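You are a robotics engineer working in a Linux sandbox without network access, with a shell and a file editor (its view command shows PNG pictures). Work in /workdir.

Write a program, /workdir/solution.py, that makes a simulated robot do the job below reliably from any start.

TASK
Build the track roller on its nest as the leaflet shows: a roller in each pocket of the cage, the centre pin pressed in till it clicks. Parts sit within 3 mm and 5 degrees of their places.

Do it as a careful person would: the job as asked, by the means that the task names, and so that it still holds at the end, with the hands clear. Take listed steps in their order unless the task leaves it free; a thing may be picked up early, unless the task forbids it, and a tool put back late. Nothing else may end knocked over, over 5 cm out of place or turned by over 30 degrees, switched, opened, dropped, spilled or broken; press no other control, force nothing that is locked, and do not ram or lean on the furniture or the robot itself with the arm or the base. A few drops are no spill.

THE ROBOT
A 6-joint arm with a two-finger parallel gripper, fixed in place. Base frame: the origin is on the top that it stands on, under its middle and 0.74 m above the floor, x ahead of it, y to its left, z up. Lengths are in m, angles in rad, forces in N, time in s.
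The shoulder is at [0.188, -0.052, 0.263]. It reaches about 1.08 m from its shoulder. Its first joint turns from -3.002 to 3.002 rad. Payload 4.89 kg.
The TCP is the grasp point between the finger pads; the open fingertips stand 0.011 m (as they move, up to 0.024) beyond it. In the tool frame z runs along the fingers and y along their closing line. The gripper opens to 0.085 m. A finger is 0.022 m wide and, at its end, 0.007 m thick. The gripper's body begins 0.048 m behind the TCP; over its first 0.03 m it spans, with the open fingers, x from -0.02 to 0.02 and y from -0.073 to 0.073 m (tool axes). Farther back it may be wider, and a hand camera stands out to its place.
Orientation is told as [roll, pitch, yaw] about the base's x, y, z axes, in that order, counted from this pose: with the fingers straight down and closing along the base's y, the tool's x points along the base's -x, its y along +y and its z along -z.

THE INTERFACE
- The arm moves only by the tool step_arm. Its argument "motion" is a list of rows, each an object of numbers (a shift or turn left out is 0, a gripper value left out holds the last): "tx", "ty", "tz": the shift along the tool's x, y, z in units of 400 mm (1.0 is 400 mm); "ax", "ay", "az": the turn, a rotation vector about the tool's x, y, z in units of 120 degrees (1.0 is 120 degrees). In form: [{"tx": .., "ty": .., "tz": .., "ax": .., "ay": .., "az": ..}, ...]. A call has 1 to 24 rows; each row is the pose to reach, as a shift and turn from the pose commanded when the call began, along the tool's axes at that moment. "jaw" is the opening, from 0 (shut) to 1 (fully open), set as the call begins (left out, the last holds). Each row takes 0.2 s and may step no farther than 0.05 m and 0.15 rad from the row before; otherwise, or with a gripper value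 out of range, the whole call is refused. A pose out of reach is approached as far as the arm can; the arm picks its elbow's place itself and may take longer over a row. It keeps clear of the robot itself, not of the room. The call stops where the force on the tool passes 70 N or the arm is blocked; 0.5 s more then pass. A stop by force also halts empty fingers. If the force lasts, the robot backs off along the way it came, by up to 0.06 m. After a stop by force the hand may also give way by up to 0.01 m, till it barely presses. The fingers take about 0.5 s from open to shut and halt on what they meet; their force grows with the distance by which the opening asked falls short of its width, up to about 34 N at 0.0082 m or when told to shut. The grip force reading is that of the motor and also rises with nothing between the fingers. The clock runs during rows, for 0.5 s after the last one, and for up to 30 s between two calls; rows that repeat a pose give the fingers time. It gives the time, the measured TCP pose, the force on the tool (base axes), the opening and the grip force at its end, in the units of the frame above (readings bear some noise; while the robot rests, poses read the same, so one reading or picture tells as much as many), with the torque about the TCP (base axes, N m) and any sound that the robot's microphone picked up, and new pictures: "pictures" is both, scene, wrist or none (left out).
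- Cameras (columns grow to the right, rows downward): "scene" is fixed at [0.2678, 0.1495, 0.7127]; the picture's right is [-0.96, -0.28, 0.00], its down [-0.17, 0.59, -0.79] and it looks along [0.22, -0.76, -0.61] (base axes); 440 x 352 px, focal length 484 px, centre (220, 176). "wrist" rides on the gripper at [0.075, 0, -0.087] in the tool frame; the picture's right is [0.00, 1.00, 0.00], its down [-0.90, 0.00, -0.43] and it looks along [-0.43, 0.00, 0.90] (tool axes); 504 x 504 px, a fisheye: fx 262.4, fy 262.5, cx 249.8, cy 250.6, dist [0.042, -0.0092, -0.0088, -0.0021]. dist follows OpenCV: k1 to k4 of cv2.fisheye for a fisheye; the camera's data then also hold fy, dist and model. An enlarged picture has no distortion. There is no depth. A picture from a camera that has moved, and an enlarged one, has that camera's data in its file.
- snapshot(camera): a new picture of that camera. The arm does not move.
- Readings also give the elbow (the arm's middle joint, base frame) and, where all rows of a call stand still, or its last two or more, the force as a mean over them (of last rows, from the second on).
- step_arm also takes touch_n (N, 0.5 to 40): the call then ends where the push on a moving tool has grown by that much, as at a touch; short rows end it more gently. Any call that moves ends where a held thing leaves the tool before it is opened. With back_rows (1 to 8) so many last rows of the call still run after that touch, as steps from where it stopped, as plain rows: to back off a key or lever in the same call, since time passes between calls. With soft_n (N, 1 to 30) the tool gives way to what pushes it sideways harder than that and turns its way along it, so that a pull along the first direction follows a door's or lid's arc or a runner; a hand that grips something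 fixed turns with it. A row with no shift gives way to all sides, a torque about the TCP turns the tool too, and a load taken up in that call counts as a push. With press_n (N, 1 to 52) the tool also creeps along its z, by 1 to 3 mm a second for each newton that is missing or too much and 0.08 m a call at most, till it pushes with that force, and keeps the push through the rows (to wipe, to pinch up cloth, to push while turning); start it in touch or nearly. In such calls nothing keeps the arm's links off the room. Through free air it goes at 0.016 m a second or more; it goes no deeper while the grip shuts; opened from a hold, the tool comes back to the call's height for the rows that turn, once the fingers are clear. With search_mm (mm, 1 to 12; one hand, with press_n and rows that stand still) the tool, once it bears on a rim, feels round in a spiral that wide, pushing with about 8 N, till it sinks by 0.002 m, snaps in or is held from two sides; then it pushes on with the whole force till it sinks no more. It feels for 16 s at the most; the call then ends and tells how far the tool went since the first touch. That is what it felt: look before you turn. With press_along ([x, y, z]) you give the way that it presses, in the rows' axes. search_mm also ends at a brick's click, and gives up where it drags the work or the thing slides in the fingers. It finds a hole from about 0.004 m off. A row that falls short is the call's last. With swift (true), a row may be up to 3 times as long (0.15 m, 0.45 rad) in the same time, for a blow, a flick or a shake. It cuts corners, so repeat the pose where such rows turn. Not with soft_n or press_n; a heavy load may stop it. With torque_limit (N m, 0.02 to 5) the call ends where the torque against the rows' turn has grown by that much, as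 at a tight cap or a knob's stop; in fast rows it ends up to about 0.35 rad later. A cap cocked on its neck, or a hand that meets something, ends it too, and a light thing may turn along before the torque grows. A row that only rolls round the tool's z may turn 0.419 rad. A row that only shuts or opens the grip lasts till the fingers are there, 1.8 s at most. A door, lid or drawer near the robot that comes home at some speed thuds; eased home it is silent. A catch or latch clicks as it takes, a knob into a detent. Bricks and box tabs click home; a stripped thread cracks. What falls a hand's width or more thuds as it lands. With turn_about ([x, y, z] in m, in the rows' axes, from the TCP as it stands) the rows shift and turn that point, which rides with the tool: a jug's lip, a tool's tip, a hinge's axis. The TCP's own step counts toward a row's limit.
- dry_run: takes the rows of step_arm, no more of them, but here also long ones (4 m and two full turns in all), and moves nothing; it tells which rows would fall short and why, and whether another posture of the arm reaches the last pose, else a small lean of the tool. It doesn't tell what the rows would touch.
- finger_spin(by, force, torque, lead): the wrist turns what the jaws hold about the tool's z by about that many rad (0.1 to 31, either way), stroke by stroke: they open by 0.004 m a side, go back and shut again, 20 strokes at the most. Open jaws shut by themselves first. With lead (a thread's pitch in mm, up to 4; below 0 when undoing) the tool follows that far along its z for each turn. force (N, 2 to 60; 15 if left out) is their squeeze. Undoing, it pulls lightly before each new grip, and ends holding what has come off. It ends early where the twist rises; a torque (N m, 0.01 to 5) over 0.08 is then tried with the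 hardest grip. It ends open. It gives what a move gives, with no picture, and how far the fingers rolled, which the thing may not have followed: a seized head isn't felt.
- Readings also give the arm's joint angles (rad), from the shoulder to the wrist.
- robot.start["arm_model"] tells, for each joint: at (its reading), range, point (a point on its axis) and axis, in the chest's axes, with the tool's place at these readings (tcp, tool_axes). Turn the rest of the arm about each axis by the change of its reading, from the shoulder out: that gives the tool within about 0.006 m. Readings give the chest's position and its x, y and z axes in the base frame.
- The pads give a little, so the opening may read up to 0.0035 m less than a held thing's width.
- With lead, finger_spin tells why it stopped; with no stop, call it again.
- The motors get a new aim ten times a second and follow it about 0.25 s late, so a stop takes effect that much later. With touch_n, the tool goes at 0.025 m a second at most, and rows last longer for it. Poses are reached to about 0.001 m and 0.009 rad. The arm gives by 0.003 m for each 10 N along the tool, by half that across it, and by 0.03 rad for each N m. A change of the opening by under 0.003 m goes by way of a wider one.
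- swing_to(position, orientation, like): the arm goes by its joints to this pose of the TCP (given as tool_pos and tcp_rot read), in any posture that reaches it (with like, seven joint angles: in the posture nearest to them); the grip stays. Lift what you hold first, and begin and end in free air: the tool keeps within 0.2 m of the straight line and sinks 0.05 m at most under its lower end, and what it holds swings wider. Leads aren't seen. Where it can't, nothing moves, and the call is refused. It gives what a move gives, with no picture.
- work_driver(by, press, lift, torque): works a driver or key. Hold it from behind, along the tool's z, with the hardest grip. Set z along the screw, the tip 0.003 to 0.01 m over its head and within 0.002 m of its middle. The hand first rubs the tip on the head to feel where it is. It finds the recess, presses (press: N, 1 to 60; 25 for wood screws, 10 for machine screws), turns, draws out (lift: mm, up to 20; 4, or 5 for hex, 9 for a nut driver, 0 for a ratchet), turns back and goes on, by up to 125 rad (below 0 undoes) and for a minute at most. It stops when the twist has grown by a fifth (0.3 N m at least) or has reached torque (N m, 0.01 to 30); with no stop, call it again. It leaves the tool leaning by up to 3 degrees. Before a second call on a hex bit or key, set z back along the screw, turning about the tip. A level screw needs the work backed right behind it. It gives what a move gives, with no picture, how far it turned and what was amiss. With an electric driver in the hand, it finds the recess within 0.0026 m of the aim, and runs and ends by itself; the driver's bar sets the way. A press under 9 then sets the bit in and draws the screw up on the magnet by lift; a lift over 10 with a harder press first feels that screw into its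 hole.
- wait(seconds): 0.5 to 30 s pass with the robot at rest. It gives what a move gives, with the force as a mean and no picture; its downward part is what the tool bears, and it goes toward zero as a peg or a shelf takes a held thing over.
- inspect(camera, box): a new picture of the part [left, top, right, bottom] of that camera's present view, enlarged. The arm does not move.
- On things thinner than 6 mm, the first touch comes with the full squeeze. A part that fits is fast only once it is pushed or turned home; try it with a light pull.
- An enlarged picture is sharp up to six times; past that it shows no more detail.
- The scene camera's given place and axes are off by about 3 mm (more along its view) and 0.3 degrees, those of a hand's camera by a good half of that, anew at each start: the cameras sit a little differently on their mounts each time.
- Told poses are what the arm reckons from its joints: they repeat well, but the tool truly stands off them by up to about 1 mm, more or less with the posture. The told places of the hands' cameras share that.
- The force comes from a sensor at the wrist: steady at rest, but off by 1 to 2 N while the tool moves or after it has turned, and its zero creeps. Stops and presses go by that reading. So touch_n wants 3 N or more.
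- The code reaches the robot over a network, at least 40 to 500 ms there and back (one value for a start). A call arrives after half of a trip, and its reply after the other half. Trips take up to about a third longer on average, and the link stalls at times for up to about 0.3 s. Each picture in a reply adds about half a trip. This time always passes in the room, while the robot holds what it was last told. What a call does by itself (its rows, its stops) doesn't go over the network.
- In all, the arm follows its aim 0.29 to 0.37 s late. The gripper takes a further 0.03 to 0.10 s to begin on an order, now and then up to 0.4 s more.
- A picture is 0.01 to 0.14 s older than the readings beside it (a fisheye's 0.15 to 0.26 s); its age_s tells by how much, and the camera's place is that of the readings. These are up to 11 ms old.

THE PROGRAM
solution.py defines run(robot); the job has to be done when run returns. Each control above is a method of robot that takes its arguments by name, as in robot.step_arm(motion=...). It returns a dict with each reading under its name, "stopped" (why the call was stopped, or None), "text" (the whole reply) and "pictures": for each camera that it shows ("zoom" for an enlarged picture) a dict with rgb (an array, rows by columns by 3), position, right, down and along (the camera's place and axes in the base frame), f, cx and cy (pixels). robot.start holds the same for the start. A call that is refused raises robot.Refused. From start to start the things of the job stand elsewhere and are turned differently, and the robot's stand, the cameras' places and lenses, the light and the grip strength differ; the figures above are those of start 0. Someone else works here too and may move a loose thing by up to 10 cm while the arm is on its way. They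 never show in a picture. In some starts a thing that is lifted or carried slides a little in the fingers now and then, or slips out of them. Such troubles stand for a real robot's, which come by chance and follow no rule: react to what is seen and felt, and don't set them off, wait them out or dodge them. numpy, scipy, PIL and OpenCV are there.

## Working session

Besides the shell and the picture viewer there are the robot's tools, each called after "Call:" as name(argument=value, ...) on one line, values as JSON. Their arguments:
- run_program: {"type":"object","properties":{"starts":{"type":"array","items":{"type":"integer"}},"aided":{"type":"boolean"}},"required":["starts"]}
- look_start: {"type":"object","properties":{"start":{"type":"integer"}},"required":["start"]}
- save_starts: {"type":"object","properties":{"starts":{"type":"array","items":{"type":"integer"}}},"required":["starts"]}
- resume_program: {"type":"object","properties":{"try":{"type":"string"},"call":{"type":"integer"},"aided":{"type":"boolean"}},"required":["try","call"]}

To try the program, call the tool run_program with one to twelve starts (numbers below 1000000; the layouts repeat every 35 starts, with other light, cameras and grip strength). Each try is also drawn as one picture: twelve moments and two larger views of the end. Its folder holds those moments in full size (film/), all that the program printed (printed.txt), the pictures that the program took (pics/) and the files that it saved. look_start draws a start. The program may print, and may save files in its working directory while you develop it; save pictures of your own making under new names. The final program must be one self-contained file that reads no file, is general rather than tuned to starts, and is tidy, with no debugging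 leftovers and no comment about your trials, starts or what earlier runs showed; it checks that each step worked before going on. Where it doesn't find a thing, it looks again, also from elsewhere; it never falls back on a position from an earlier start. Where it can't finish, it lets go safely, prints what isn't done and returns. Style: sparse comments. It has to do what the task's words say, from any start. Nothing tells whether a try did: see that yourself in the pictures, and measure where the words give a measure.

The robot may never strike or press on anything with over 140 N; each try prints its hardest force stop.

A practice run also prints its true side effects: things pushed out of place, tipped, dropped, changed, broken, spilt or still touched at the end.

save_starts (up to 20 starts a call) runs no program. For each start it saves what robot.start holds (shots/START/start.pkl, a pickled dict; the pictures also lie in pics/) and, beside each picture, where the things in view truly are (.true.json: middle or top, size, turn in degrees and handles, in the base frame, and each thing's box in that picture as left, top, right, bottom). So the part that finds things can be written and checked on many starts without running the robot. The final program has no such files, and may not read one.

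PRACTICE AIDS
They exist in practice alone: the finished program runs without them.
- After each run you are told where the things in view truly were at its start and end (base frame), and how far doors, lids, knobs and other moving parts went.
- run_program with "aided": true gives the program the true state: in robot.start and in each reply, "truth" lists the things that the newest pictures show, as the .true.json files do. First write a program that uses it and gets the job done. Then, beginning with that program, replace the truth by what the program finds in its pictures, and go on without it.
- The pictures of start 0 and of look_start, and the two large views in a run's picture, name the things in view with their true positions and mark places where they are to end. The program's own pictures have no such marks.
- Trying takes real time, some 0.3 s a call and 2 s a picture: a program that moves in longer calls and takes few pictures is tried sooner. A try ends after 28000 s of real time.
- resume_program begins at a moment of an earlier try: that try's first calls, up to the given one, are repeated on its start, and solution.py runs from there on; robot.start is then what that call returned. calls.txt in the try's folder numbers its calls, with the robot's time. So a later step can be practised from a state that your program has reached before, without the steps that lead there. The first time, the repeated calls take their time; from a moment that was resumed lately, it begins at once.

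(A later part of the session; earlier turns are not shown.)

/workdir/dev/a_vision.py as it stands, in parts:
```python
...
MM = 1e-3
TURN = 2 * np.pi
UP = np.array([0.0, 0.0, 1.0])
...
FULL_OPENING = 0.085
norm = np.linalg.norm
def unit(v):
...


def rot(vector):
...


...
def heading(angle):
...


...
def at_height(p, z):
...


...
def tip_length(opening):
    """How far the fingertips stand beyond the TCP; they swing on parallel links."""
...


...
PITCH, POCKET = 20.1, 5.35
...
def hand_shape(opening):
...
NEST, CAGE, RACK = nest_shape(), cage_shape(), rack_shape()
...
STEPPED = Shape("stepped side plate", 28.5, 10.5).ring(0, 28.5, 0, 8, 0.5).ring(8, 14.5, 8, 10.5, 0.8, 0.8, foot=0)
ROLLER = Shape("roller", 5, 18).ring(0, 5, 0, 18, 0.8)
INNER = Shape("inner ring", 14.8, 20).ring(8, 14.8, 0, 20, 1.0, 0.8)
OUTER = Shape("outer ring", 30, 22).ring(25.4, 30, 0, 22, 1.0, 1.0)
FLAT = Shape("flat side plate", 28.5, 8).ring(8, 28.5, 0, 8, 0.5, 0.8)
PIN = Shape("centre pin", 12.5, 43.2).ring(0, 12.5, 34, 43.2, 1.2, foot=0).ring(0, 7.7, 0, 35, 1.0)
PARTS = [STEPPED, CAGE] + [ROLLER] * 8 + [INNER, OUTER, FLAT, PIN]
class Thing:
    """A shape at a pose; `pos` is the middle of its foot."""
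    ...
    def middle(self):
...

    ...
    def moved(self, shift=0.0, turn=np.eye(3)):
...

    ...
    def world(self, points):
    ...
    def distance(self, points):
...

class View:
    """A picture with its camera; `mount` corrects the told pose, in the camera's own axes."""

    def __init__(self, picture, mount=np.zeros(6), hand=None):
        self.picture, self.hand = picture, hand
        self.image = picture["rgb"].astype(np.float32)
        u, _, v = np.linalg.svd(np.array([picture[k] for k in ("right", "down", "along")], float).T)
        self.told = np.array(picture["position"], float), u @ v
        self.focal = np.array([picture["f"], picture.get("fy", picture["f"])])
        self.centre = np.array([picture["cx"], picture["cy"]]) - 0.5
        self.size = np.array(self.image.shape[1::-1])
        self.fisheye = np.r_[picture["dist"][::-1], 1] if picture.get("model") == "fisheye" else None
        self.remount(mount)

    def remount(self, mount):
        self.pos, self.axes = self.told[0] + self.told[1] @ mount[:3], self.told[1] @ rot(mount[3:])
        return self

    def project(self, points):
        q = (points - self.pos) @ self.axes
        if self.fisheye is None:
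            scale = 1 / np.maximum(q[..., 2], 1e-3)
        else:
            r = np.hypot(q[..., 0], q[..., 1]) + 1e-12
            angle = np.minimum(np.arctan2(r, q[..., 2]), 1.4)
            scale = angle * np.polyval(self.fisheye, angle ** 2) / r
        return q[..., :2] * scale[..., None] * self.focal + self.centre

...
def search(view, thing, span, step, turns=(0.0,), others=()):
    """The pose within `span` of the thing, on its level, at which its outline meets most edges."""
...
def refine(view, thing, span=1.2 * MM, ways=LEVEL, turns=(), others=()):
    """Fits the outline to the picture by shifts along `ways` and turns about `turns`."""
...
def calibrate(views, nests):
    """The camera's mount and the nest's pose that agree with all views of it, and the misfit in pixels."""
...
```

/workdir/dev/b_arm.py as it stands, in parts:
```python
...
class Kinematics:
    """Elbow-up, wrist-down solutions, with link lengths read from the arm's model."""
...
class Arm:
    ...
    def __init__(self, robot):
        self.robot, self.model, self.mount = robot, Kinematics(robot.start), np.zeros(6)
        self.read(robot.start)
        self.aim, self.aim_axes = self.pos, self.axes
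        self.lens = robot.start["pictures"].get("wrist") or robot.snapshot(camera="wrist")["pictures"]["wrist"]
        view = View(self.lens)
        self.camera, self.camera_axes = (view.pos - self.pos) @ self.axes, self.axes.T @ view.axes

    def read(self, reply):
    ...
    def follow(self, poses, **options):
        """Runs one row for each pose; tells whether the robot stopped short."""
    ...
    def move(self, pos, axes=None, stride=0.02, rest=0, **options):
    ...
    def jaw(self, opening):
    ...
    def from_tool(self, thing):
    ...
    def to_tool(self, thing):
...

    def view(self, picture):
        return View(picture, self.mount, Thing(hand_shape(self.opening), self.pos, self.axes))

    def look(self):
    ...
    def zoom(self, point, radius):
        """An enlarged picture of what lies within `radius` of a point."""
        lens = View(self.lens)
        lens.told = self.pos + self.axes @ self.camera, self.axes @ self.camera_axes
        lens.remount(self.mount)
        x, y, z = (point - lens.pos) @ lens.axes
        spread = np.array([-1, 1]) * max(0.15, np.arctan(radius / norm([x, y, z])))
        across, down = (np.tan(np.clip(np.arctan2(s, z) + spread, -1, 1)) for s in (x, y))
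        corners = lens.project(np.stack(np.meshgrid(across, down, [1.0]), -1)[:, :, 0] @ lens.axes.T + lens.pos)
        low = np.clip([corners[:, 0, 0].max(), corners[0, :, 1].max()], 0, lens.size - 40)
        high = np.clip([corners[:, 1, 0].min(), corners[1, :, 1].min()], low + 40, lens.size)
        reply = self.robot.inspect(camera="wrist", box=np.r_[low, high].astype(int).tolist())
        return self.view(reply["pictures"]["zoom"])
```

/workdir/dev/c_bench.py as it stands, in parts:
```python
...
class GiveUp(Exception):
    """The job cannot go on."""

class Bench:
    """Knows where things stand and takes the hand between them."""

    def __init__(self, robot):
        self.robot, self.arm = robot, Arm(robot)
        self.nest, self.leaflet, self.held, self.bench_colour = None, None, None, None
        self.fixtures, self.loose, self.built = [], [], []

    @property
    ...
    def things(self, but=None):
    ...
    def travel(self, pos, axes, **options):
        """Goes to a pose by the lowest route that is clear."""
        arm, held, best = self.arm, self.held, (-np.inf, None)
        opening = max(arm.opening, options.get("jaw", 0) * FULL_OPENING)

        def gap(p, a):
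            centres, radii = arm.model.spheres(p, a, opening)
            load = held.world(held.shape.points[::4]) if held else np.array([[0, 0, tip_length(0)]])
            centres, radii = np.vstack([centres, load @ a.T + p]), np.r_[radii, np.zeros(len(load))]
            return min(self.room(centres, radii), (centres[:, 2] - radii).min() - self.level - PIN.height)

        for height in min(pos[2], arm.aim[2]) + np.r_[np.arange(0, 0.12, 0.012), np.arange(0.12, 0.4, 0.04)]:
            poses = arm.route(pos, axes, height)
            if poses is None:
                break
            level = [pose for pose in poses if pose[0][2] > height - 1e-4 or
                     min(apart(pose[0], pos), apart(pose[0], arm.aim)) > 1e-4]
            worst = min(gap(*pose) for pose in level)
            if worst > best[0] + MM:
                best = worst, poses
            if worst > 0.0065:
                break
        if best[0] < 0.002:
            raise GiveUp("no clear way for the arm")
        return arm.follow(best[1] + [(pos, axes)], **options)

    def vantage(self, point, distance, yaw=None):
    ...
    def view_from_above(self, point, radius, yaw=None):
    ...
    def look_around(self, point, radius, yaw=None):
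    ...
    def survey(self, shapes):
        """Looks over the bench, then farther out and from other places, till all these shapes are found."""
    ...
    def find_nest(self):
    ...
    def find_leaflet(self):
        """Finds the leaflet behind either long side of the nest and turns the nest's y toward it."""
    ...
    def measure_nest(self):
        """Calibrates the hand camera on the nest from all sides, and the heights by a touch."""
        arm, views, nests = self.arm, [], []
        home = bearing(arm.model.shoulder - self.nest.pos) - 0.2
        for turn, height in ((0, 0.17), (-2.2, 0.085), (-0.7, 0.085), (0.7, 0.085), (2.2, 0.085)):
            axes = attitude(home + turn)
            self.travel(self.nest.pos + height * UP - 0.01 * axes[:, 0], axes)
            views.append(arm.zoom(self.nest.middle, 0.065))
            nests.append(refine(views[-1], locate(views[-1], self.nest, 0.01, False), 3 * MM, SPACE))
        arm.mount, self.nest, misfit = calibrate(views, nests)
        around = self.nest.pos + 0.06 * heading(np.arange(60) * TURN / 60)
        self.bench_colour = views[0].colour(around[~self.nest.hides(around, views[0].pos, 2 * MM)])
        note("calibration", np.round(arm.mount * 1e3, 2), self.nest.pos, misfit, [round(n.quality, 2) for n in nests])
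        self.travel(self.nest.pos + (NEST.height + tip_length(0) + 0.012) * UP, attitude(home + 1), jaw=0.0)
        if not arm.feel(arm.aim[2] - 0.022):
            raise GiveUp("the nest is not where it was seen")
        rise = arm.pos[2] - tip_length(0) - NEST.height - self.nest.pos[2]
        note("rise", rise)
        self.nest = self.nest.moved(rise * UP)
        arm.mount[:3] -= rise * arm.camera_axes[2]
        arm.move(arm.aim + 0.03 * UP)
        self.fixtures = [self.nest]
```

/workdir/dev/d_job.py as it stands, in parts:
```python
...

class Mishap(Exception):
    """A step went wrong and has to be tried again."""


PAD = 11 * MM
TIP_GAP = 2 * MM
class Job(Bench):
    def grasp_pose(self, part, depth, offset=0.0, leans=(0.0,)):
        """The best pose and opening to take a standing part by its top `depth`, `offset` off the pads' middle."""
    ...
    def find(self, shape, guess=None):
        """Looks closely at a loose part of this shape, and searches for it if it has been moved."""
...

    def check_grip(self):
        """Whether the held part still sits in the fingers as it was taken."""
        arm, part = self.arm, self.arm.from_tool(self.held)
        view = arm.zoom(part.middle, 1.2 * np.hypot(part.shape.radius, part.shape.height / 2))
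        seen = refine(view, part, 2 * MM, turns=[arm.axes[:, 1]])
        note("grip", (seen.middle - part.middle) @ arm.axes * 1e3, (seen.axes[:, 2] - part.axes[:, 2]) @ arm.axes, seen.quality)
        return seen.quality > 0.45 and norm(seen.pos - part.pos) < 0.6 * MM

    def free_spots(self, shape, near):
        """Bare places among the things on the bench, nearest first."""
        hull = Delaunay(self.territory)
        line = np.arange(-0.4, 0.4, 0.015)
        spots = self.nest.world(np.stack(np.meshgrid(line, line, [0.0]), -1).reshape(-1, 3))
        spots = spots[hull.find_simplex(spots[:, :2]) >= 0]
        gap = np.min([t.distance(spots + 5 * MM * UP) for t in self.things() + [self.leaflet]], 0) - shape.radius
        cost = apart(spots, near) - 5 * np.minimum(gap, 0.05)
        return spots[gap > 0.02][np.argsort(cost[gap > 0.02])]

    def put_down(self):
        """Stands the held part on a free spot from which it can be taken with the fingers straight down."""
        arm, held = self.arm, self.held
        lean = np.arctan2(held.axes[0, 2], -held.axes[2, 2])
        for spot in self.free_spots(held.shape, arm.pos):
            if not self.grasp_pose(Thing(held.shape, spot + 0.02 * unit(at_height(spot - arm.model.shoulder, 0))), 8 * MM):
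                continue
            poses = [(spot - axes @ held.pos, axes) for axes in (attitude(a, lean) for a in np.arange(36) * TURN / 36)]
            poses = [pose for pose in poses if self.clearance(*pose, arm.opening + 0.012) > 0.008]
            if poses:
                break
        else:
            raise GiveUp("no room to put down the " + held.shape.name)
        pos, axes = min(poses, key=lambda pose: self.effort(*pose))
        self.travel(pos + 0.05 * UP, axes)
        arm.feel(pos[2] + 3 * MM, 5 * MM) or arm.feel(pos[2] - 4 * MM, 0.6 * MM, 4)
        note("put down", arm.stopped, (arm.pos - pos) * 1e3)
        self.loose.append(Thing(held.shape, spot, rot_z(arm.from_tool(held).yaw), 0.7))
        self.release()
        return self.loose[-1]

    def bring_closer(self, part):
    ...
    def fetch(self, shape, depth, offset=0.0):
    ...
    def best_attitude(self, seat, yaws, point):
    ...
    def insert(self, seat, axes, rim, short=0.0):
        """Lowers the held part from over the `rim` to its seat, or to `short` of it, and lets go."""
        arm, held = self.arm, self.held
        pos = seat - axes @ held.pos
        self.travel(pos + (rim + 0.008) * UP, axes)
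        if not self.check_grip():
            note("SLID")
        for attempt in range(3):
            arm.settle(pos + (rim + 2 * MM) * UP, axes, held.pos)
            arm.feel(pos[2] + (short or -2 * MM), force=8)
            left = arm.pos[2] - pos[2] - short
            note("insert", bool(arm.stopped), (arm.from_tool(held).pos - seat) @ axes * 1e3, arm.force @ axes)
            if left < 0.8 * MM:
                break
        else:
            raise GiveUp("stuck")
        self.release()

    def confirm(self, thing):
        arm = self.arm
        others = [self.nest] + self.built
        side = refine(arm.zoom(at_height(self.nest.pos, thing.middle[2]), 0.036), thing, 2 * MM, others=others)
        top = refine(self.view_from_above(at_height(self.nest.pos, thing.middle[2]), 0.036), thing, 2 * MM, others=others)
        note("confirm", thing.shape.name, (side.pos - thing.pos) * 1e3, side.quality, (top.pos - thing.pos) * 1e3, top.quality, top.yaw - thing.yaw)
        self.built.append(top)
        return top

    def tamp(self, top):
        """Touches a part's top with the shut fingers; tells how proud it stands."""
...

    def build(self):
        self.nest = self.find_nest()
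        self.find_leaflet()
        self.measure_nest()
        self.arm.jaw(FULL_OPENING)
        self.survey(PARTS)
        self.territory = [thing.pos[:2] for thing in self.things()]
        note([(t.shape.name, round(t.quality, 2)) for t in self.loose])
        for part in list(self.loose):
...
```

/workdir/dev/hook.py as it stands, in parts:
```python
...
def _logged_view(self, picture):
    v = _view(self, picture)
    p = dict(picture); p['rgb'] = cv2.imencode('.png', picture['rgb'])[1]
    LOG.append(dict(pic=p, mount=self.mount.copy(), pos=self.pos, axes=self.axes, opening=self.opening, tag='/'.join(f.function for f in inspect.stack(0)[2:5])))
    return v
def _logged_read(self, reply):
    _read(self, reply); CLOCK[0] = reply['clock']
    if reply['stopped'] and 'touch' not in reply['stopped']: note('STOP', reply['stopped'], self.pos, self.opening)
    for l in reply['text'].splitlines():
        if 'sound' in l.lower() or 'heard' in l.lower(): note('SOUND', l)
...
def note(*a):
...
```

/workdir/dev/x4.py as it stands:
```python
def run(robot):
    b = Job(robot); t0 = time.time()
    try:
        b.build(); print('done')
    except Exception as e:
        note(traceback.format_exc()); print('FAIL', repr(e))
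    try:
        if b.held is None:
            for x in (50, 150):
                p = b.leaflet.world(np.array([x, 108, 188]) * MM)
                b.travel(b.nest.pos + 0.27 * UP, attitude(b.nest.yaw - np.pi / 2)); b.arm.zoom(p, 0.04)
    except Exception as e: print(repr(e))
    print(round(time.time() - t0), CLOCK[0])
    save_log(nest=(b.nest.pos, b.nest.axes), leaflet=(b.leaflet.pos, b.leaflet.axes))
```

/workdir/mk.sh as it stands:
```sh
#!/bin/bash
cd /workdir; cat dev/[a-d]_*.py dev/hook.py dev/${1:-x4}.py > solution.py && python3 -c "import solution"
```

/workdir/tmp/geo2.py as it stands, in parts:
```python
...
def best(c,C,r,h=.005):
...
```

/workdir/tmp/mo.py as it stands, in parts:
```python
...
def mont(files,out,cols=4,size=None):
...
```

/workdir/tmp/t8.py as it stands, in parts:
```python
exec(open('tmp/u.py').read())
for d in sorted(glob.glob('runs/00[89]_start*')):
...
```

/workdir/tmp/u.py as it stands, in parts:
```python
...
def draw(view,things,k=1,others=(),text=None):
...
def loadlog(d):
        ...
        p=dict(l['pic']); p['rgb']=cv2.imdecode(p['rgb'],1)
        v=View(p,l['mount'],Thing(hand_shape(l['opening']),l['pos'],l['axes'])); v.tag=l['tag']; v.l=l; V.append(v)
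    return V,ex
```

```bash
cd /workdir && python3 - <<'EOF'
def sub(p,*pairs):
    s=open(p).read()
    for a,b in zip(pairs[::2],pairs[1::2]):
        assert s.count(a)==1,(p,a,s.count(a)); s=s.replace(a,b)
    open(p,'w').write(s)
import inspect
open('tmp/ed.py','w').write('''def sub(p,*pairs):
    s=open(p).read()
    for a,b in zip(pairs[::2],pairs[1::2]):
        assert s.count(a)==1,(p,a,s.count(a)); s=s.replace(a,b)
    open(p,'w').write(s)
def cut(p,a,b,new):
    s=open(p).read(); i=s.index(a); j=s.index(b,i+1) if b else len(s); open(p,'w').write(s[:i]+new+s[j:])
A,B,C,D='dev/a_vision.py','dev/b_arm.py','dev/c_bench.py','dev/d_job.py'
''')
exec(open('tmp/ed.py').read())
cut(A,'class View:','    def project','''class View:
    """A picture with its camera, at the told pose unless a better one is given."""

    def __init__(self, picture, pose=None, hand=None):
        self.image, self.hand = picture["rgb"].astype(np.float32), hand
        u, _, v = np.linalg.svd(np.array([picture[k] for k in ("right", "down", "along")], float).T)
        self.pos, self.axes = self.given = pose or (np.array(picture["position"], float), u @ v)
        self.focal = np.array([picture["f"], picture.get("fy", picture["f"])])
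        self.centre = np.array([picture["cx"], picture["cy"]]) - 0.5
        self.size = np.array(self.image.shape[1::-1])
        self.fisheye = np.r_[picture["dist"][::-1], 1] if picture.get("model") == "fisheye" else None

    def remount(self, mount):
        """Shifts and turns the camera, in its own axes, from the pose that was given."""
        self.pos, self.axes = self.given[0] + self.given[1] @ mount[:3], self.given[1] @ rot(mount[3:])

''')
sub(A,'''        return any(a.distance(b.world(b.shape.points)).min() < -MM for a, b in pairs) or \\
            norm(self.middle - other.middle) < 6 * MM''','''        return any(a.distance(np.vstack([b.world(b.shape.points), (b.pos + b.middle) / 2])).min() < -MM
                   for a, b in pairs)''')
sub(B,'self.robot, self.model, self.mount = robot, Kinematics(robot.start), np.zeros(6)','self.robot, self.model = robot, Kinematics(robot.start)',
'''        return View(picture, self.mount, Thing(hand_shape(self.opening), self.pos, self.axes))
''','''        return View(picture, self.camera_pose(), Thing(hand_shape(self.opening), self.pos, self.axes))
''','''    def view(self, picture):''','''    def camera_pose(self):
        return self.pos + self.axes @ self.camera, self.axes @ self.camera_axes

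    def view(self, picture):''','''        lens = View(self.lens)
        lens.told = self.pos + self.axes @ self.camera, self.axes @ self.camera_axes
        lens.remount(self.mount)
''','''        lens = View(self.lens, self.camera_pose())
''')
sub(C,'''        arm.mount, self.nest, misfit = calibrate(views, nests)
''','''        mount, self.nest, misfit = calibrate(views, nests)
        arm.camera, arm.camera_axes = arm.camera + arm.camera_axes @ mount[:3], arm.camera_axes @ rot(mount[3:])
''','np.round(arm.mount * 1e3, 2)','arm.camera * 1e3','arm.mount[:3] -= rise * arm.camera_axes[2]','arm.camera[2] -= rise')
sub(C,'''        return arm.follow(best[1] + [(pos, axes)], **options)
''','''        stopped = arm.follow(best[1] + [(pos, axes)], **options)
        if held and (stopped or arm.opening < opening - 4 * MM):
            note("SLIP", held.shape.name, arm.pos, arm.opening, arm.text)
            self.held = None
            self.robot.wait(seconds=2)
            arm.look()
            self.look_around(at_height(arm.pos, self.level), 0.12)
            tell(held.shape.name)
            raise Mishap("it slipped")
''','''class Bench:''','''class Mishap(Exception):
    """A step went wrong and has to be tried again."""


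class Bench:''')
cut(D,'class Mishap','PAD =','')
cut(D,'    def check_grip','    def free_spots','''    def check_grip(self):
        """Makes sure that the held part still sits in the fingers as it was taken."""
        arm, part = self.arm, self.arm.from_tool(self.held)
        view = arm.zoom(part.middle, 1.2 * np.hypot(part.shape.radius, part.shape.height / 2))
        seen = refine(view, part, MM, turns=[arm.axes[:, 1]])
        note("grip", (seen.middle - part.middle) @ arm.axes * 1e3, (seen.axes[:, 2] - part.axes[:, 2]) @ arm.axes, seen.quality)
        if seen.quality > 0.75 * part.quality and norm(seen.pos - part.pos) < 0.5 * MM:
            return
        x, y, ray = arm.axes[:, 0], arm.axes[:, 1], unit(part.middle - view.pos)
        fits = [refine(view, search(view, part.moved(ray * depth, rot(y * pitch)), 0.01, MM), 2 * MM, [x, ray], [y])
                for pitch in np.arange(-0.45, 0.5, 0.15) for depth in (0, 5 * MM)]
        seen = max(fits, key=lambda fit: fit.quality)
        note("SLID", (seen.middle - part.middle) @ arm.axes * 1e3, (seen.axes[:, 2] - part.axes[:, 2]) @ arm.axes, seen.quality, seen.middle)
        tell(part.shape.name)
        self.held = arm.to_tool(seen)
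        raise Mishap("it slid in the fingers")

''')
sub(D,'''        if not self.check_grip():
            note("SLID")
''','''        self.check_grip()
''','note("put down", arm.stopped,','note("put down", bool(arm.stopped),','''            raise GiveUp("stuck")''','''            arm.move(at_height(arm.aim, pos[2] + rim + 0.01), stride=0.004)
            raise Mishap("stuck")''')
cut(D,'    def build',None,'''    def retry(self, step, *args):
        for attempt in range(4):
            try:
                if self.held:
                    self.put_down()
                return step(*args)
            except Mishap as mishap:
                note("MISHAP", mishap)
        raise GiveUp("too many mishaps")

    def gather(self):
        for part in list(self.loose):
            if part.shape in PARTS and not self.grasp_pose(part, 8 * MM):
                part = self.find(part.shape, part)
                if not self.grasp_pose(part, 8 * MM):
                    self.bring_closer(part)

    def roller(self, cage, k):
        angle = cage.yaw + k * TURN / 8
        seat = cage.pos + PITCH * MM * heading(angle) + 2.5 * MM * UP
        axes = self.best_attitude(seat, [angle + np.pi / 2, angle - np.pi / 2], 0.03 * UP)
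        if k < 7:
            self.fetch(ROLLER, 9 * MM, 4 * MM * np.sign(axes[:, 0] @ heading(angle - np.pi / 2)))
            self.insert(seat, axes, 7.5 * MM)
        else:
            self.fetch(ROLLER, 4.5 * MM)
            self.insert(seat, axes, 7.5 * MM, ROLLER.height - self.held.pos[2] + tip_length(0.01) + 0.3 * MM)
            self.tamp(seat + ROLLER.height * UP)
            self.arm.move(self.arm.aim + 0.025 * UP)
        self.confirm(Thing(ROLLER, seat))

    def build(self):
        self.nest = self.find_nest()
        self.find_leaflet()
        self.measure_nest()
        self.arm.jaw(FULL_OPENING)
        self.survey(PARTS)
        self.territory = [thing.pos[:2] for thing in self.things()]
        note(" ".join("%s %.2f" % (t.shape.name[:3], t.quality) for t in self.loose))
        self.retry(self.gather)
        plate = self.retry(self.stack, STEPPED, self.nest.pos + 24 * MM * UP, 9 * MM, 3.5 * MM)
        cage = self.retry(self.stack, CAGE, plate.pos + 8 * MM * UP, 8 * MM, 2.5 * MM)
        for k in range(8):
            self.retry(self.roller, cage, k)
            new = refine(self.last_view, cage, others=self.built[2:])
            note("cage moved", (new.pos - cage.pos) * 1e3, new.yaw - cage.yaw, new.quality)
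            cage = self.built[1] = new
        inner = self.retry(self.stack, INNER, at_height(cage.pos, plate.pos[2] + 10.5 * MM), 7 * MM, 18 * MM, 6 * MM)
        self.retry(self.stack, OUTER, at_height(cage.pos, plate.pos[2] + 8 * MM), 14 * MM, 20.5 * MM)
        flat = self.retry(self.stack, FLAT, inner.pos + 20 * MM * UP, 8 * MM, 0.0)
        self.retry(self.stack, PIN, flat.pos + (8 - 34) * MM * UP, 7 * MM, 34 * MM, 6 * MM)


''')
sub(D,'''        top = refine(self.view_from_above(at_height(self.nest.pos, thing.middle[2]), 0.036), thing, 2 * MM, others=others)''','''        self.last_view = self.view_from_above(at_height(self.nest.pos, thing.middle[2]), 0.036)
        top = refine(self.last_view, thing, 2 * MM, others=others)''')
sub('dev/hook.py',"mount=self.mount.copy(),","pose=self.camera_pose(),","'touch' not in reply['stopped']","'as much as was asked' not in reply['stopped']")
open('dev/hook.py','a').write('''ROBOT = []
def tell(name):
    r = ROBOT[0].snapshot(camera='wrist')
    T = r.get('truth') or []
    T = T.get('things', T) if isinstance(T, dict) else T
    c = np.array(r['pictures']['wrist']['position'])
    T = sorted((t for t in T if t['name'].endswith(name)), key=lambda t: norm(c - t['centre']))
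    note('TRUTH', [{k: v for k, v in t.items() if k not in ('box', 'name')} for t in T[:2]])
''')
sub('dev/x4.py','t0 = time.time()','t0 = time.time(); ROBOT.append(robot)')
sub('tmp/u.py',"v=View(p,l['mount'],","v=View(p,l.get('pose'),")
EOF
./mk.sh; python3 tmp/mo.py tmp/a.png 2 0 $(ls runs/009_start24/pics/*zoom.png | tail -2)
```

```text
(no output)
```

Call:
run_program(starts=[0,24,5,16], aided=true)

```text
start 0: the program ran to its end; ended at 970 s after 449 calls; force stops 0; side effects: none; picture: runs/010_start0/film.png
truly, at the start (base frame, m): stepped side plate middle [0.403, -0.756, 0.005], turned -64.0 degrees; roller cage middle [0.335, -0.403, 0.005], turned 64.0 degrees; inner ring middle [0.646, -0.594, 0.01], turned 57.0 degrees; outer ring middle [0.468, -0.56, 0.011], turned 67.0 degrees; flat side plate middle [0.242, -0.465, 0.004], turned -33.0 degrees; bearing roller middle [0.404, -0.581, 0.009], turned -65.0 degrees; bearing roller middle [0.556, -0.687, 0.009], turned 177.0 degrees; bearing roller middle [0.552, -0.597, 0.009], turned -97.0 degrees; bearing roller middle [0.375, -0.694, 0.009], turned 166.0 degrees; bearing roller middle [0.307, -0.569, 0.009], turned -20.0 degrees; centre pin middle [0.332, -0.664, 0.022], turned 113.0 degrees; leaflet middle [0.208, -0.801, 0.133], turned 136.0 degrees
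truly, at the end (base frame, m): outer ring middle [0.383, -0.74, 0.019], turned 99.0 degrees; flat side plate middle [0.384, -0.74, 0.035], turned 56.0 degrees; centre pin middle [0.383, -0.74, 0.037], turned 153.0 degrees; leaflet middle [0.208, -0.801, 0.133], turned 136.0 degrees
FAIL GiveUp('cannot find the centre pin')
1311 968.9

start 24: the program ran to its end; ended at 419 s after 250 calls; force stops 0; side effects: none; picture: runs/010_start24/film.png
truly, at the start (base frame, m): stepped side plate middle [0.889, 0.028, 0.005], turned 115.0 degrees; roller cage middle [0.714, -0.025, 0.005], turned 90.0 degrees; inner ring middle [0.81, 0.059, 0.01], turned -153.0 degrees; outer ring middle [0.848, 0.131, 0.011], turned -4.0 degrees; flat side plate middle [0.975, 0.093, 0.004], turned -88.0 degrees; bearing roller middle [0.664, -0.026, 0.009], turned 56.0 degrees; bearing roller middle [0.796, -0.051, 0.009], turned -77.0 degrees; bearing roller middle [0.742, 0.224, 0.009], turned 125.0 degrees; bearing roller middle [0.47, -0.041, 0.009], turned 9.0 degrees; bearing roller middle [0.602, 0.146, 0.009], turned -121.0 degrees; bearing roller middle [0.583, 0.232, 0.009], turned 29.0 degrees; bearing roller middle [0.754, 0.051, 0.009], turned 4.0 degrees; bearing roller middle [0.801, 0.264, 0.009], turned -40.0 degrees; centre pin middle [0.696, 0.082, 0.022], turned -11.0 degrees; spacer sleeve middle [0.269, 0.102, 0.006], turned 0.0 degrees; belt pulley middle [0.28, 0.167, 0.007], turned 0.0 degrees
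truly, at the end (base frame, m): stepped side plate middle [0.7, 0.142, 0.029], turned 26.0 degrees; roller cage middle [0.7, 0.142, 0.037], turned 135.0 degrees; inner ring middle [0.81, 0.059, 0.01], turned -153.0 degrees; outer ring middle [0.848, 0.131, 0.011], turned -4.0 degrees; flat side plate middle [0.93, 0.101, 0.004], turned -98.0 degrees; bearing roller middle [0.686, 0.128, 0.044], turned 12.0 degrees; bearing roller middle [0.7, 0.123, 0.044], turned -7.0 degrees; bearing roller middle [0.72, 0.142, 0.044], turned -165.0 degrees; bearing roller middle [0.714, 0.128, 0.044], turned 132.0 degrees; bearing roller middle [0.714, 0.156, 0.044], turned 124.0 degrees; bearing roller middle [0.686, 0.157, 0.044], turned 84.0 degrees; bearing roller middle [0.7, 0.163, 0.044], turned 53.0 degrees; bearing roller middle [0.68, 0.143, 0.044], turned 70.0 degrees; centre pin middle [0.696, 0.082, 0.022], turned -11.0 degrees; leaflet middle [0.751, 0.404, 0.133], turned -4.0 degrees
FAIL GiveUp('cannot get a clear look at the inner ring')
561 419.0

start 5: the program ran to its end; ended at 379 s after 236 calls; force stops 0; side effects: none; picture: runs/010_start5/film.png
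truly, at the start (base frame, m): stepped side plate middle [0.908, -0.069, 0.005], turned 3.0 degrees; roller cage middle [0.955, 0.085, 0.005], turned 150.0 degrees; inner ring middle [0.806, 0.179, 0.01], turned 174.0 degrees; outer ring middle [0.778, -0.024, 0.011], turned -28.0 degrees; flat side plate middle [0.88, 0.188, 0.004], turned -48.0 degrees; bearing roller middle [0.726, -0.113, 0.009], turned -123.0 degrees; bearing roller middle [0.705, -0.042, 0.009], turned -10.0 degrees; bearing roller middle [0.464, 0.036, 0.009], turned 116.0 degrees; bearing roller middle [0.884, 0.116, 0.009], turned -130.0 degrees; bearing roller middle [0.663, -0.021, 0.009], turned -122.0 degrees; bearing roller middle [0.676, 0.012, 0.009], turned 162.0 degrees; bearing roller middle [0.761, 0.19, 0.009], turned -88.0 degrees; bearing roller middle [0.842, 0.099, 0.009], turned -145.0 degrees; centre pin middle [0.655, -0.095, 0.022], turned -61.0 degrees
truly, at the end (base frame, m): stepped side plate middle [0.75, 0.092, 0.029], turned 63.0 degrees; roller cage middle [0.75, 0.092, 0.037], turned -177.0 degrees; inner ring middle [0.806, 0.179, 0.01], turned 174.0 degrees; outer ring middle [0.778, -0.024, 0.011], turned -28.0 degrees; flat side plate middle [0.88, 0.188, 0.004], turned -48.0 degrees; bearing roller middle [0.751, 0.073, 0.044], turned -60.0 degrees; bearing roller middle [0.73, 0.091, 0.044], turned -118.0 degrees; bearing roller middle [0.62, 0.042, 0.019], turned 176.0 degrees; bearing roller middle [0.735, 0.106, 0.044], turned -44.0 degrees; bearing roller middle [0.736, 0.078, 0.044], turned -54.0 degrees; bearing roller middle [0.748, 0.113, 0.044], turned -127.0 degrees; bearing roller middle [0.763, 0.107, 0.044], turned -71.0 degrees; bearing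 roller middle [0.77, 0.094, 0.044], turned 168.0 degrees; centre pin middle [0.655, -0.095, 0.022], turned -61.0 degrees; leaflet middle [0.72, 0.355, 0.133], turned 2.0 degrees
FAIL GiveUp('cannot find the roller')
522 378.8

start 16: the program ran to its end; ended at 132 s after 75 calls; force stops 0; side effects: none; picture: runs/010_start16/film.png
truly, at the start (base frame, m): stepped side plate middle [0.576, -0.435, 0.005], turned -46.0 degrees; roller cage middle [0.326, -0.289, 0.005], turned 5.0 degrees; inner ring middle [0.696, -0.526, 0.01], turned 65.0 degrees; outer ring middle [0.353, -0.391, 0.011], turned 141.0 degrees; flat side plate middle [0.646, -0.356, 0.004], turned -63.0 degrees; bearing roller middle [0.74, -0.725, 0.009], turned 126.0 degrees; bearing roller middle [0.785, -0.501, 0.009], turned 0.0 degrees; bearing roller middle [0.499, -0.65, 0.009], turned 72.0 degrees; bearing roller middle [0.611, -0.686, 0.009], turned 33.0 degrees; bearing roller middle [0.673, -0.427, 0.009], turned 47.0 degrees; bearing roller middle [0.736, -0.554, 0.009], turned -140.0 degrees; bearing roller middle [0.476, -0.616, 0.009], turned -22.0 degrees; bearing roller middle [0.48, -0.431, 0.009], turned -125.0 degrees; centre pin middle [0.74, -0.8, 0.022], turned 66.0 degrees; leaflet middle [0.348, -0.728, 0.133], turned 141.0 degrees
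truly, at the end (base frame, m): stepped side plate middle [0.576, -0.435, 0.005], turned -46.0 degrees; roller cage middle [0.326, -0.289, 0.005], turned 5.0 degrees; inner ring middle [0.696, -0.526, 0.01], turned 65.0 degrees; outer ring middle [0.353, -0.391, 0.011], turned 141.0 degrees; flat side plate middle [0.646, -0.356, 0.004], turned -63.0 degrees; bearing roller middle [0.74, -0.725, 0.009], turned 126.0 degrees; bearing roller middle [0.785, -0.501, 0.009], turned 0.0 degrees; bearing roller middle [0.499, -0.65, 0.009], turned 72.0 degrees; bearing roller middle [0.611, -0.686, 0.009], turned 33.0 degrees; bearing roller middle [0.673, -0.427, 0.009], turned 47.0 degrees; bearing roller middle [0.736, -0.554, 0.009], turned -140.0 degrees; bearing roller middle [0.476, -0.616, 0.009], turned -22.0 degrees; bearing roller middle [0.48, -0.431, 0.009], turned -125.0 degrees; centre pin middle [0.8, -0.736, 0.011], turned 109.0 degrees; leaflet middle [0.348, -0.728, 0.133], turned 141.0 degrees
FAIL GiveUp('cannot find the centre pin')
158 131.4
```

```bash
cd /workdir && for s in 24; do echo == $s; grep -v '^ \|^$\|at grasp\|cage moved' runs/010_start$s/notes.txt | sed 's/ 0.000\]/]/g; s/\(\.[0-9][0-9]\)[0-9]\([] ]\)/\1\2/g' | cut -c1-200 | head -62; done; for s in 0 5 16; do echo == $s; grep 'SLI\|TRUTH\|MISHAP\|STOP\|SOUND\|not there\|lean\|press\|tamp' runs/010_start$s/notes.txt | cut -c1-230; done
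```

```text
== 24
26 p6 calibration [74.03 -1.51 -87.18] [0.70 0.14 -0.00] 0.5506 [0.82, 0.82, 0.82, 0.82, 0.83]
33 p6 rise -0.0001
56 p12 rol 0.87 rac 0.95 ste 0.78 out 0.76 fla 0.77 cen 0.84 inn 0.75 blo 0.91 rol 0.84 rol 0.82 rol 0.80 rol 0.79 rol 0.77 rol 0.75 rol 0.74 rol 0.72
61 p13 lean 0.2500
67 p14 took flat side plate 0.0564 [0.24 -0.16 0.06] 0.6512 [-8.72 -0.14 21.80]
76 p14 put down True [0.37 -0.49 0.10]
88 p16 took stepped side plate 0.0567 [0.00 0.03 -0.50] 0.7214 [-0.18 -0.07 21.17]
93 p17 grip [-0.06 -0.01] [-0.00 -0.00] 0.7740
95 p17 settle 0 [-0.09 -0.02] [0.00 0.00]
97 p17 insert False [0.09 -0.08 -0.50] [2.00 -0.20 -5.00]
103 p19 confirm stepped side plate [0.11 -0.06] 0.8012 [0.07 0.14] 0.8068 0.0000
112 p21 took roller cage 0.0465 [-0.00 0.14 -0.05] 0.7313 [-0.71 -0.08 23.72]
116 p22 grip [-0.01 0.01] [0.00 0.00 -0.00] 0.7412
126 p22 settle 4 [0.09 -0.28] [-0.22 0.08]
128 p22 insert False [-0.09 -0.51 -0.15] [1.18 0.81 -4.60]
134 p24 confirm roller cage [0.43 -0.30] 0.7052 [-0.22 -0.24] 0.7310 -0.0036
143 p26 took roller 0.0099 [0.00 -0.67 -0.38] 0.7361 [4.65 -0.24 33.27]
147 p27 grip [0.00 0.00] [-0.00 0.00] 0.8121
151 p27 settle 1 [0.18 -0.11] [-0.43 0.19]
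154 p27 insert False [0.31 -0.08 -0.41] [0.10 1.60 -5.10]
160 p29 confirm roller [-0.00 -0.10] 0.8923 [-0.25 -0.53] 0.9023 0.0000
168 p31 took roller 0.0099 [0.00 0.67 -0.19] 0.7115 [-4.26 -0.00 34.27]
174 p32 grip [0.06 -0.06 0.00] [-0.00 -0.00 -0.00] 0.7451
178 p32 settle 1 [0.01 0.06] [0.07 0.21]
182 p32 insert False [0.17 0.33 -0.18] [1.91 0.47 -4.60]
188 p34 confirm roller [-0.20 0.05] 0.8213 [-0.05 0.26] 0.8241 0.0000
196 p36 took roller 0.0099 [0.00 -0.59 -0.19] 0.7677 [-3.96 -0.13 33.27]
200 p37 grip [0.04 -0.01] [-0.00 0.00 -0.00] 0.7353
202 p37 settle 0 [0.17 -0.06] [0.00 0.00]
205 p37 insert False [0.12 -0.16 -0.17] [0.80 0.08 -5.00]
211 p39 confirm roller [-0.08 0.14] 0.8900 [-0.01 0.23] 0.8600 0.0000
220 p41 took roller 0.0099 [-0.00 0.10 -0.06] 0.7180 [-4.52 -0.06 34.30]
224 p42 grip [0.01 -0.03] [-0.00 0.00 -0.00] 0.7465
230 p42 settle 2 [0.05 0.07] [0.09 0.30]
233 p42 insert False [-0.23 0.02 -0.25] [0.71 0.41 -2.50]
239 p44 confirm roller [0.20 0.05] 0.7546 [0.09 0.07] 0.8508 0.0000
249 p46 took roller 0.0099 [-0.00 -0.62 -0.52] 0.7957 [-4.18 -0.00 32.84]
254 p47 grip [0.03 -0.02 -0.00] [-0.00 -0.00 -0.00] 0.8486
257 p47 settle 0 [-0.00 0.00] [0.00 0.00]
260 p47 insert False [-0.27 -0.09 -0.24] [0.02 1.70 -4.90]
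266 p49 confirm roller [0.34 0.13] 0.8497 [-0.05 0.10] 0.8741 0.0000
276 p51 took roller 0.0096 [-0.00 -0.60 -0.34] 0.7488 [2.92 -0.18 33.45]
280 p52 grip [-0.07 0.05 -0.00] [0.00 0.00] 0.7956
282 p52 settle 0 [0.01 -0.14] [0.00 0.00]
285 p52 insert False [0.16 -0.22 -0.25] [1.05 -0.50 -5.00]
290 p54 confirm roller [0.18 0.14] 0.8553 [0.10 0.17] 0.8477 0.0000
300 p56 took roller 0.0099 [0.00 -1.40 -1.10] 0.6467 [4.38 -0.23 32.57]
304 p57 grip [0.03 0.02] [-0.00 -0.00] 0.7255
314 p57 settle 4 [0.08 -0.08] [0.55 0.00]
317 p57 insert False [0.18 -0.07 -0.73] [1.40 0.39 -4.90]
323 p59 confirm roller [0.39 0.38] 0.8399 [-0.03 0.31] 0.9000 0.0000
333 p61 took roller 0.0099 [-0.00 -0.55 -0.45] 0.6886 [-0.13 -0.14 37.02]
339 p62 grip [-0.02 0.01 -0.00] [0.00 -0.00 -0.00] 0.7474
349 p62 settle 4 [-0.07 0.20] [0.71 -0.58]
351 p62 insert False [-0.20 -0.16 -5.25] [0.99 -0.00 -2.70]
361 p62 tamp 0.0000 [-0.50 0.00 1.00]
365 p64 confirm roller [-0.09 0.50] 0.7640 [-0.07 0.11] 0.8772 0.0000
367 p65 not there inner ring [0.81 0.06 -0.00]
373 p67 not there inner ring [0.80 0.06 -0.00]
379 p69 not there inner ring [0.80 0.05 -0.00]
384 p71 not there inner ring [0.80 0.06 -0.00]
390 p73 not there inner ring [0.81 0.05 -0.00]
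== 0
79 p13 lean 0.3900
104 p15 lean 0.2500
128 p17 lean 0.4600
274 p36 SLID [0.528 -0.000 0.168] [0.001 0.000 -0.000] 0.9026 [0.447 -0.665 0.059]
274 p36 TRUTH [{'centre': [0.447, -0.666, 0.058], 'size': [0.01, 0.01, 0.018], 'yaw': -102.0, 'tilt': 0, 'foot_top_z': [0.049, 0.067]}, {'centre': [0.451, -0.652, 0.044], 'size': [0.01, 0.01, 0.018], 'yaw': 92.0, 'tilt': 0, 'foot_
274 p36 MISHAP it slid in the fingers
557 p69 tamp 0.0001 [-0.100 1.000 3.000]
606 p74 tamp 0.0002 [-0.600 1.100 3.500]
696 p84 MISHAP stuck
795 p92 MISHAP stuck
869 p95 MISHAP stuck
880 p96 not there centre pin [0.384 -0.740 -0.000]
888 p98 not there centre pin [0.383 -0.739 -0.000]
== 5
314 p59 STOP stopped in row 18: the held thing left the tool; the commanded pose is now the measured one [0.700 0.059 0.103] 0.0000
314 p59 SLIP roller [0.700 0.059 0.103] 0.0000 clock: 313.5
318 p61 TRUTH [{'centre': [0.736, 0.078, 0.044], 'size': [0.01, 0.01, 0.018], 'yaw': -54.0, 'tilt': 0, 'foot_top_z': [0.035, 0.053]}, {'centre': [0.73, 0.091, 0.044], 'size': [0.01, 0.01, 0.018], 'yaw': -118.0, 'tilt': 0, 'foot_to
318 p61 MISHAP it slipped
== 16
62 p13 not there centre pin [0.740 -0.800 -0.000]
```

```bash
cd /workdir && cat > n.sh <<'EOF'
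#!/bin/bash
# n.sh run start from to
awk -v a=${3:-0} -v b=${4:-99999} '$1+0>=a && $1+0<=b && $2 ~ /^p/' /workdir/runs/$1_start$2/notes.txt | sed 's/ -\?0.000\]/]/g' | cut -c1-200
EOF
chmod +x n.sh; ./n.sh 010 0 565 800; grep -A16 SLIP runs/010_start5/notes.txt | cut -c1-200 | head -14
cat > tmp/v.py <<'EOF'
exec(open('tmp/u.py').read())
ims=[]
for a in sys.argv[3:]:
    r,s,ks=a.split(':'); V,_=loadlog(f'runs/{r}_start{s}')
    ims+=[draw(V[int(k)],[],text=f'{s}:{k}') for k in ks.split(',')]
mont(ims,'tmp/a.png',int(sys.argv[1]),int(sys.argv[2]))
EOF
python3 tmp/v.py 4 420 010:16:9,10,13,14 010:24:65 010:0:73,84 010:5:61
```

```text
570 p72 at grasp [0.121 0.484 0.573]
572 p73 took inner ring 0.0293 [0.000 0.188 0.283] 0.7408 [-0.492 0.004 37.265]
578 p74 grip [0.013 -0.003] [-0.010 -0.000] 0.7780
590 p74 settle 4 [0.148 -0.041] [0.125 -0.510]
594 p74 insert False [0.159 0.548 -6.119] [0.300 -0.000 0.400]
606 p74 tamp 0.0002 [-0.600 1.100 3.500]
611 p76 confirm inner ring [0.043 -0.453] 0.7689 [-0.029 0.258] 0.7143 0.0000
620 p77 at grasp [0.230 -0.588 -0.034]
622 p78 took outer ring 0.0600 [-0.000 -0.717 -0.500] 0.5905 [-0.178 0.035 26.482]
626 p79 grip [-0.060 -0.029] [0.007 0.000] 0.6446
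638 p79 settle 4 [0.071 -0.141] [0.360 -0.271]
645 p79 insert False [-0.041 0.118 -0.400] [0.900 -0.500 -5.000]
653 p81 confirm outer ring [0.147 -0.216] 0.5402 [0.261 0.250] 0.4479 0.0000
663 p82 at grasp [-0.112 -0.254 0.569]
665 p83 took flat side plate 0.0559 [-0.000 -0.458 -0.652] 0.6001 [0.273 -0.044 20.329]
671 p84 grip [-0.069 0.054] [-0.006 0.000] 0.7497
674 p84 settle 0 [-0.027 -0.089] [0.000 0.000]
676 p84 insert False [0.091 0.054 -0.852] [-1.500 0.700 -3.100]
678 p84 settle 0 [-0.144 0.071] [0.000 0.000]
680 p84 insert True [0.091 -0.143 -0.852] [-0.300 -0.400 -0.800]
692 p84 settle 4 [0.016 0.191] [0.222 -0.579]
694 p84 insert True [-0.209 -0.143 -0.852] [0.100 -0.200 -0.500]
696 p84 MISHAP stuck
704 p84 put down True [-0.542 0.514 0.452]
716 p85 at grasp [0.007 0.253 -0.431]
718 p86 took flat side plate 0.0569 [-0.000 0.239 0.155] 0.5939 [-0.095 -0.013 22.036]
722 p87 grip [0.104 0.025 -0.001] [0.009 0.000] 0.7455
731 p87 settle 3 [-0.055 -0.182] [0.345 -0.133]
733 p87 insert False [0.018 0.245 -0.046] [0.900 -0.300 -2.600]
741 p89 confirm flat side plate [0.135 0.176] 0.7467 [0.037 0.454] 0.7328 0.0000
751 p90 at grasp [0.226 -0.438 -0.475]
753 p91 took centre pin 0.0248 [-0.000 -0.424 0.035] 0.6337 [-0.226 -0.106 60.716]
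756 p92 grip [-0.032 -0.015] [0.002 -0.000] 0.6653
762 p92 settle 1 [-0.007 0.122] [-0.083 -0.290]
771 p92 insert True [-0.599 -0.508 -12.765] [-0.600 0.200 -0.700]
778 p92 settle 2 [-0.007 -0.078] [0.380 -0.221]
782 p92 insert True [-0.177 -0.368 -23.265] [0.600 -1.400 1.700]
784 p92 settle 0 [-0.007 0.122] [0.000 0.000]
793 p92 insert True [-0.378 -0.507 -12.765] [-0.100 0.300 -1.100]
795 p92 MISHAP stuck
314 p59 SLIP roller [0.700 0.059 0.103] 0.0000 clock: 313.5
tool_pos: [0.6999, 0.0585, 0.1031]
tcp_rot: [-0.002, 0.003, 0.331]
wrist_force: [-1.7, 2.1, 1.4]
wrist_torque: [-0.4, -0.16, 0.2]
opening: 0.0
gripper_force: 29.8
joint angles: [-0.119, 0.606, 0.0, 1.714, 2.318, 1.574, -0.45]
elbow: [0.3011, -0.0211, 0.6121]
joints allow a turn about the tool's z of: [3.491, -2.618]
chest position: [0.0002, -0.0001, 0.2629]
chest axes: [[1.0, 0.0001, 0.0], [-0.0001, 1.0, 0.0], [0.0, 0.0, 1.0]]
stopped in row 18: the held thing left the tool; the commanded pose is now the measured one
318 p61 TRUTH [{'centre': [0.736, 0.078, 0.044], 'size': [0.01, 0.01, 0.018], 'yaw': -54.0, 'tilt': 0, 'foot_top_z': [0.035, 0.053]}, {'centre': [0.73, 0.091, 0.044], 'size': [0.01, 0.01, 0.018], 'yaw
```

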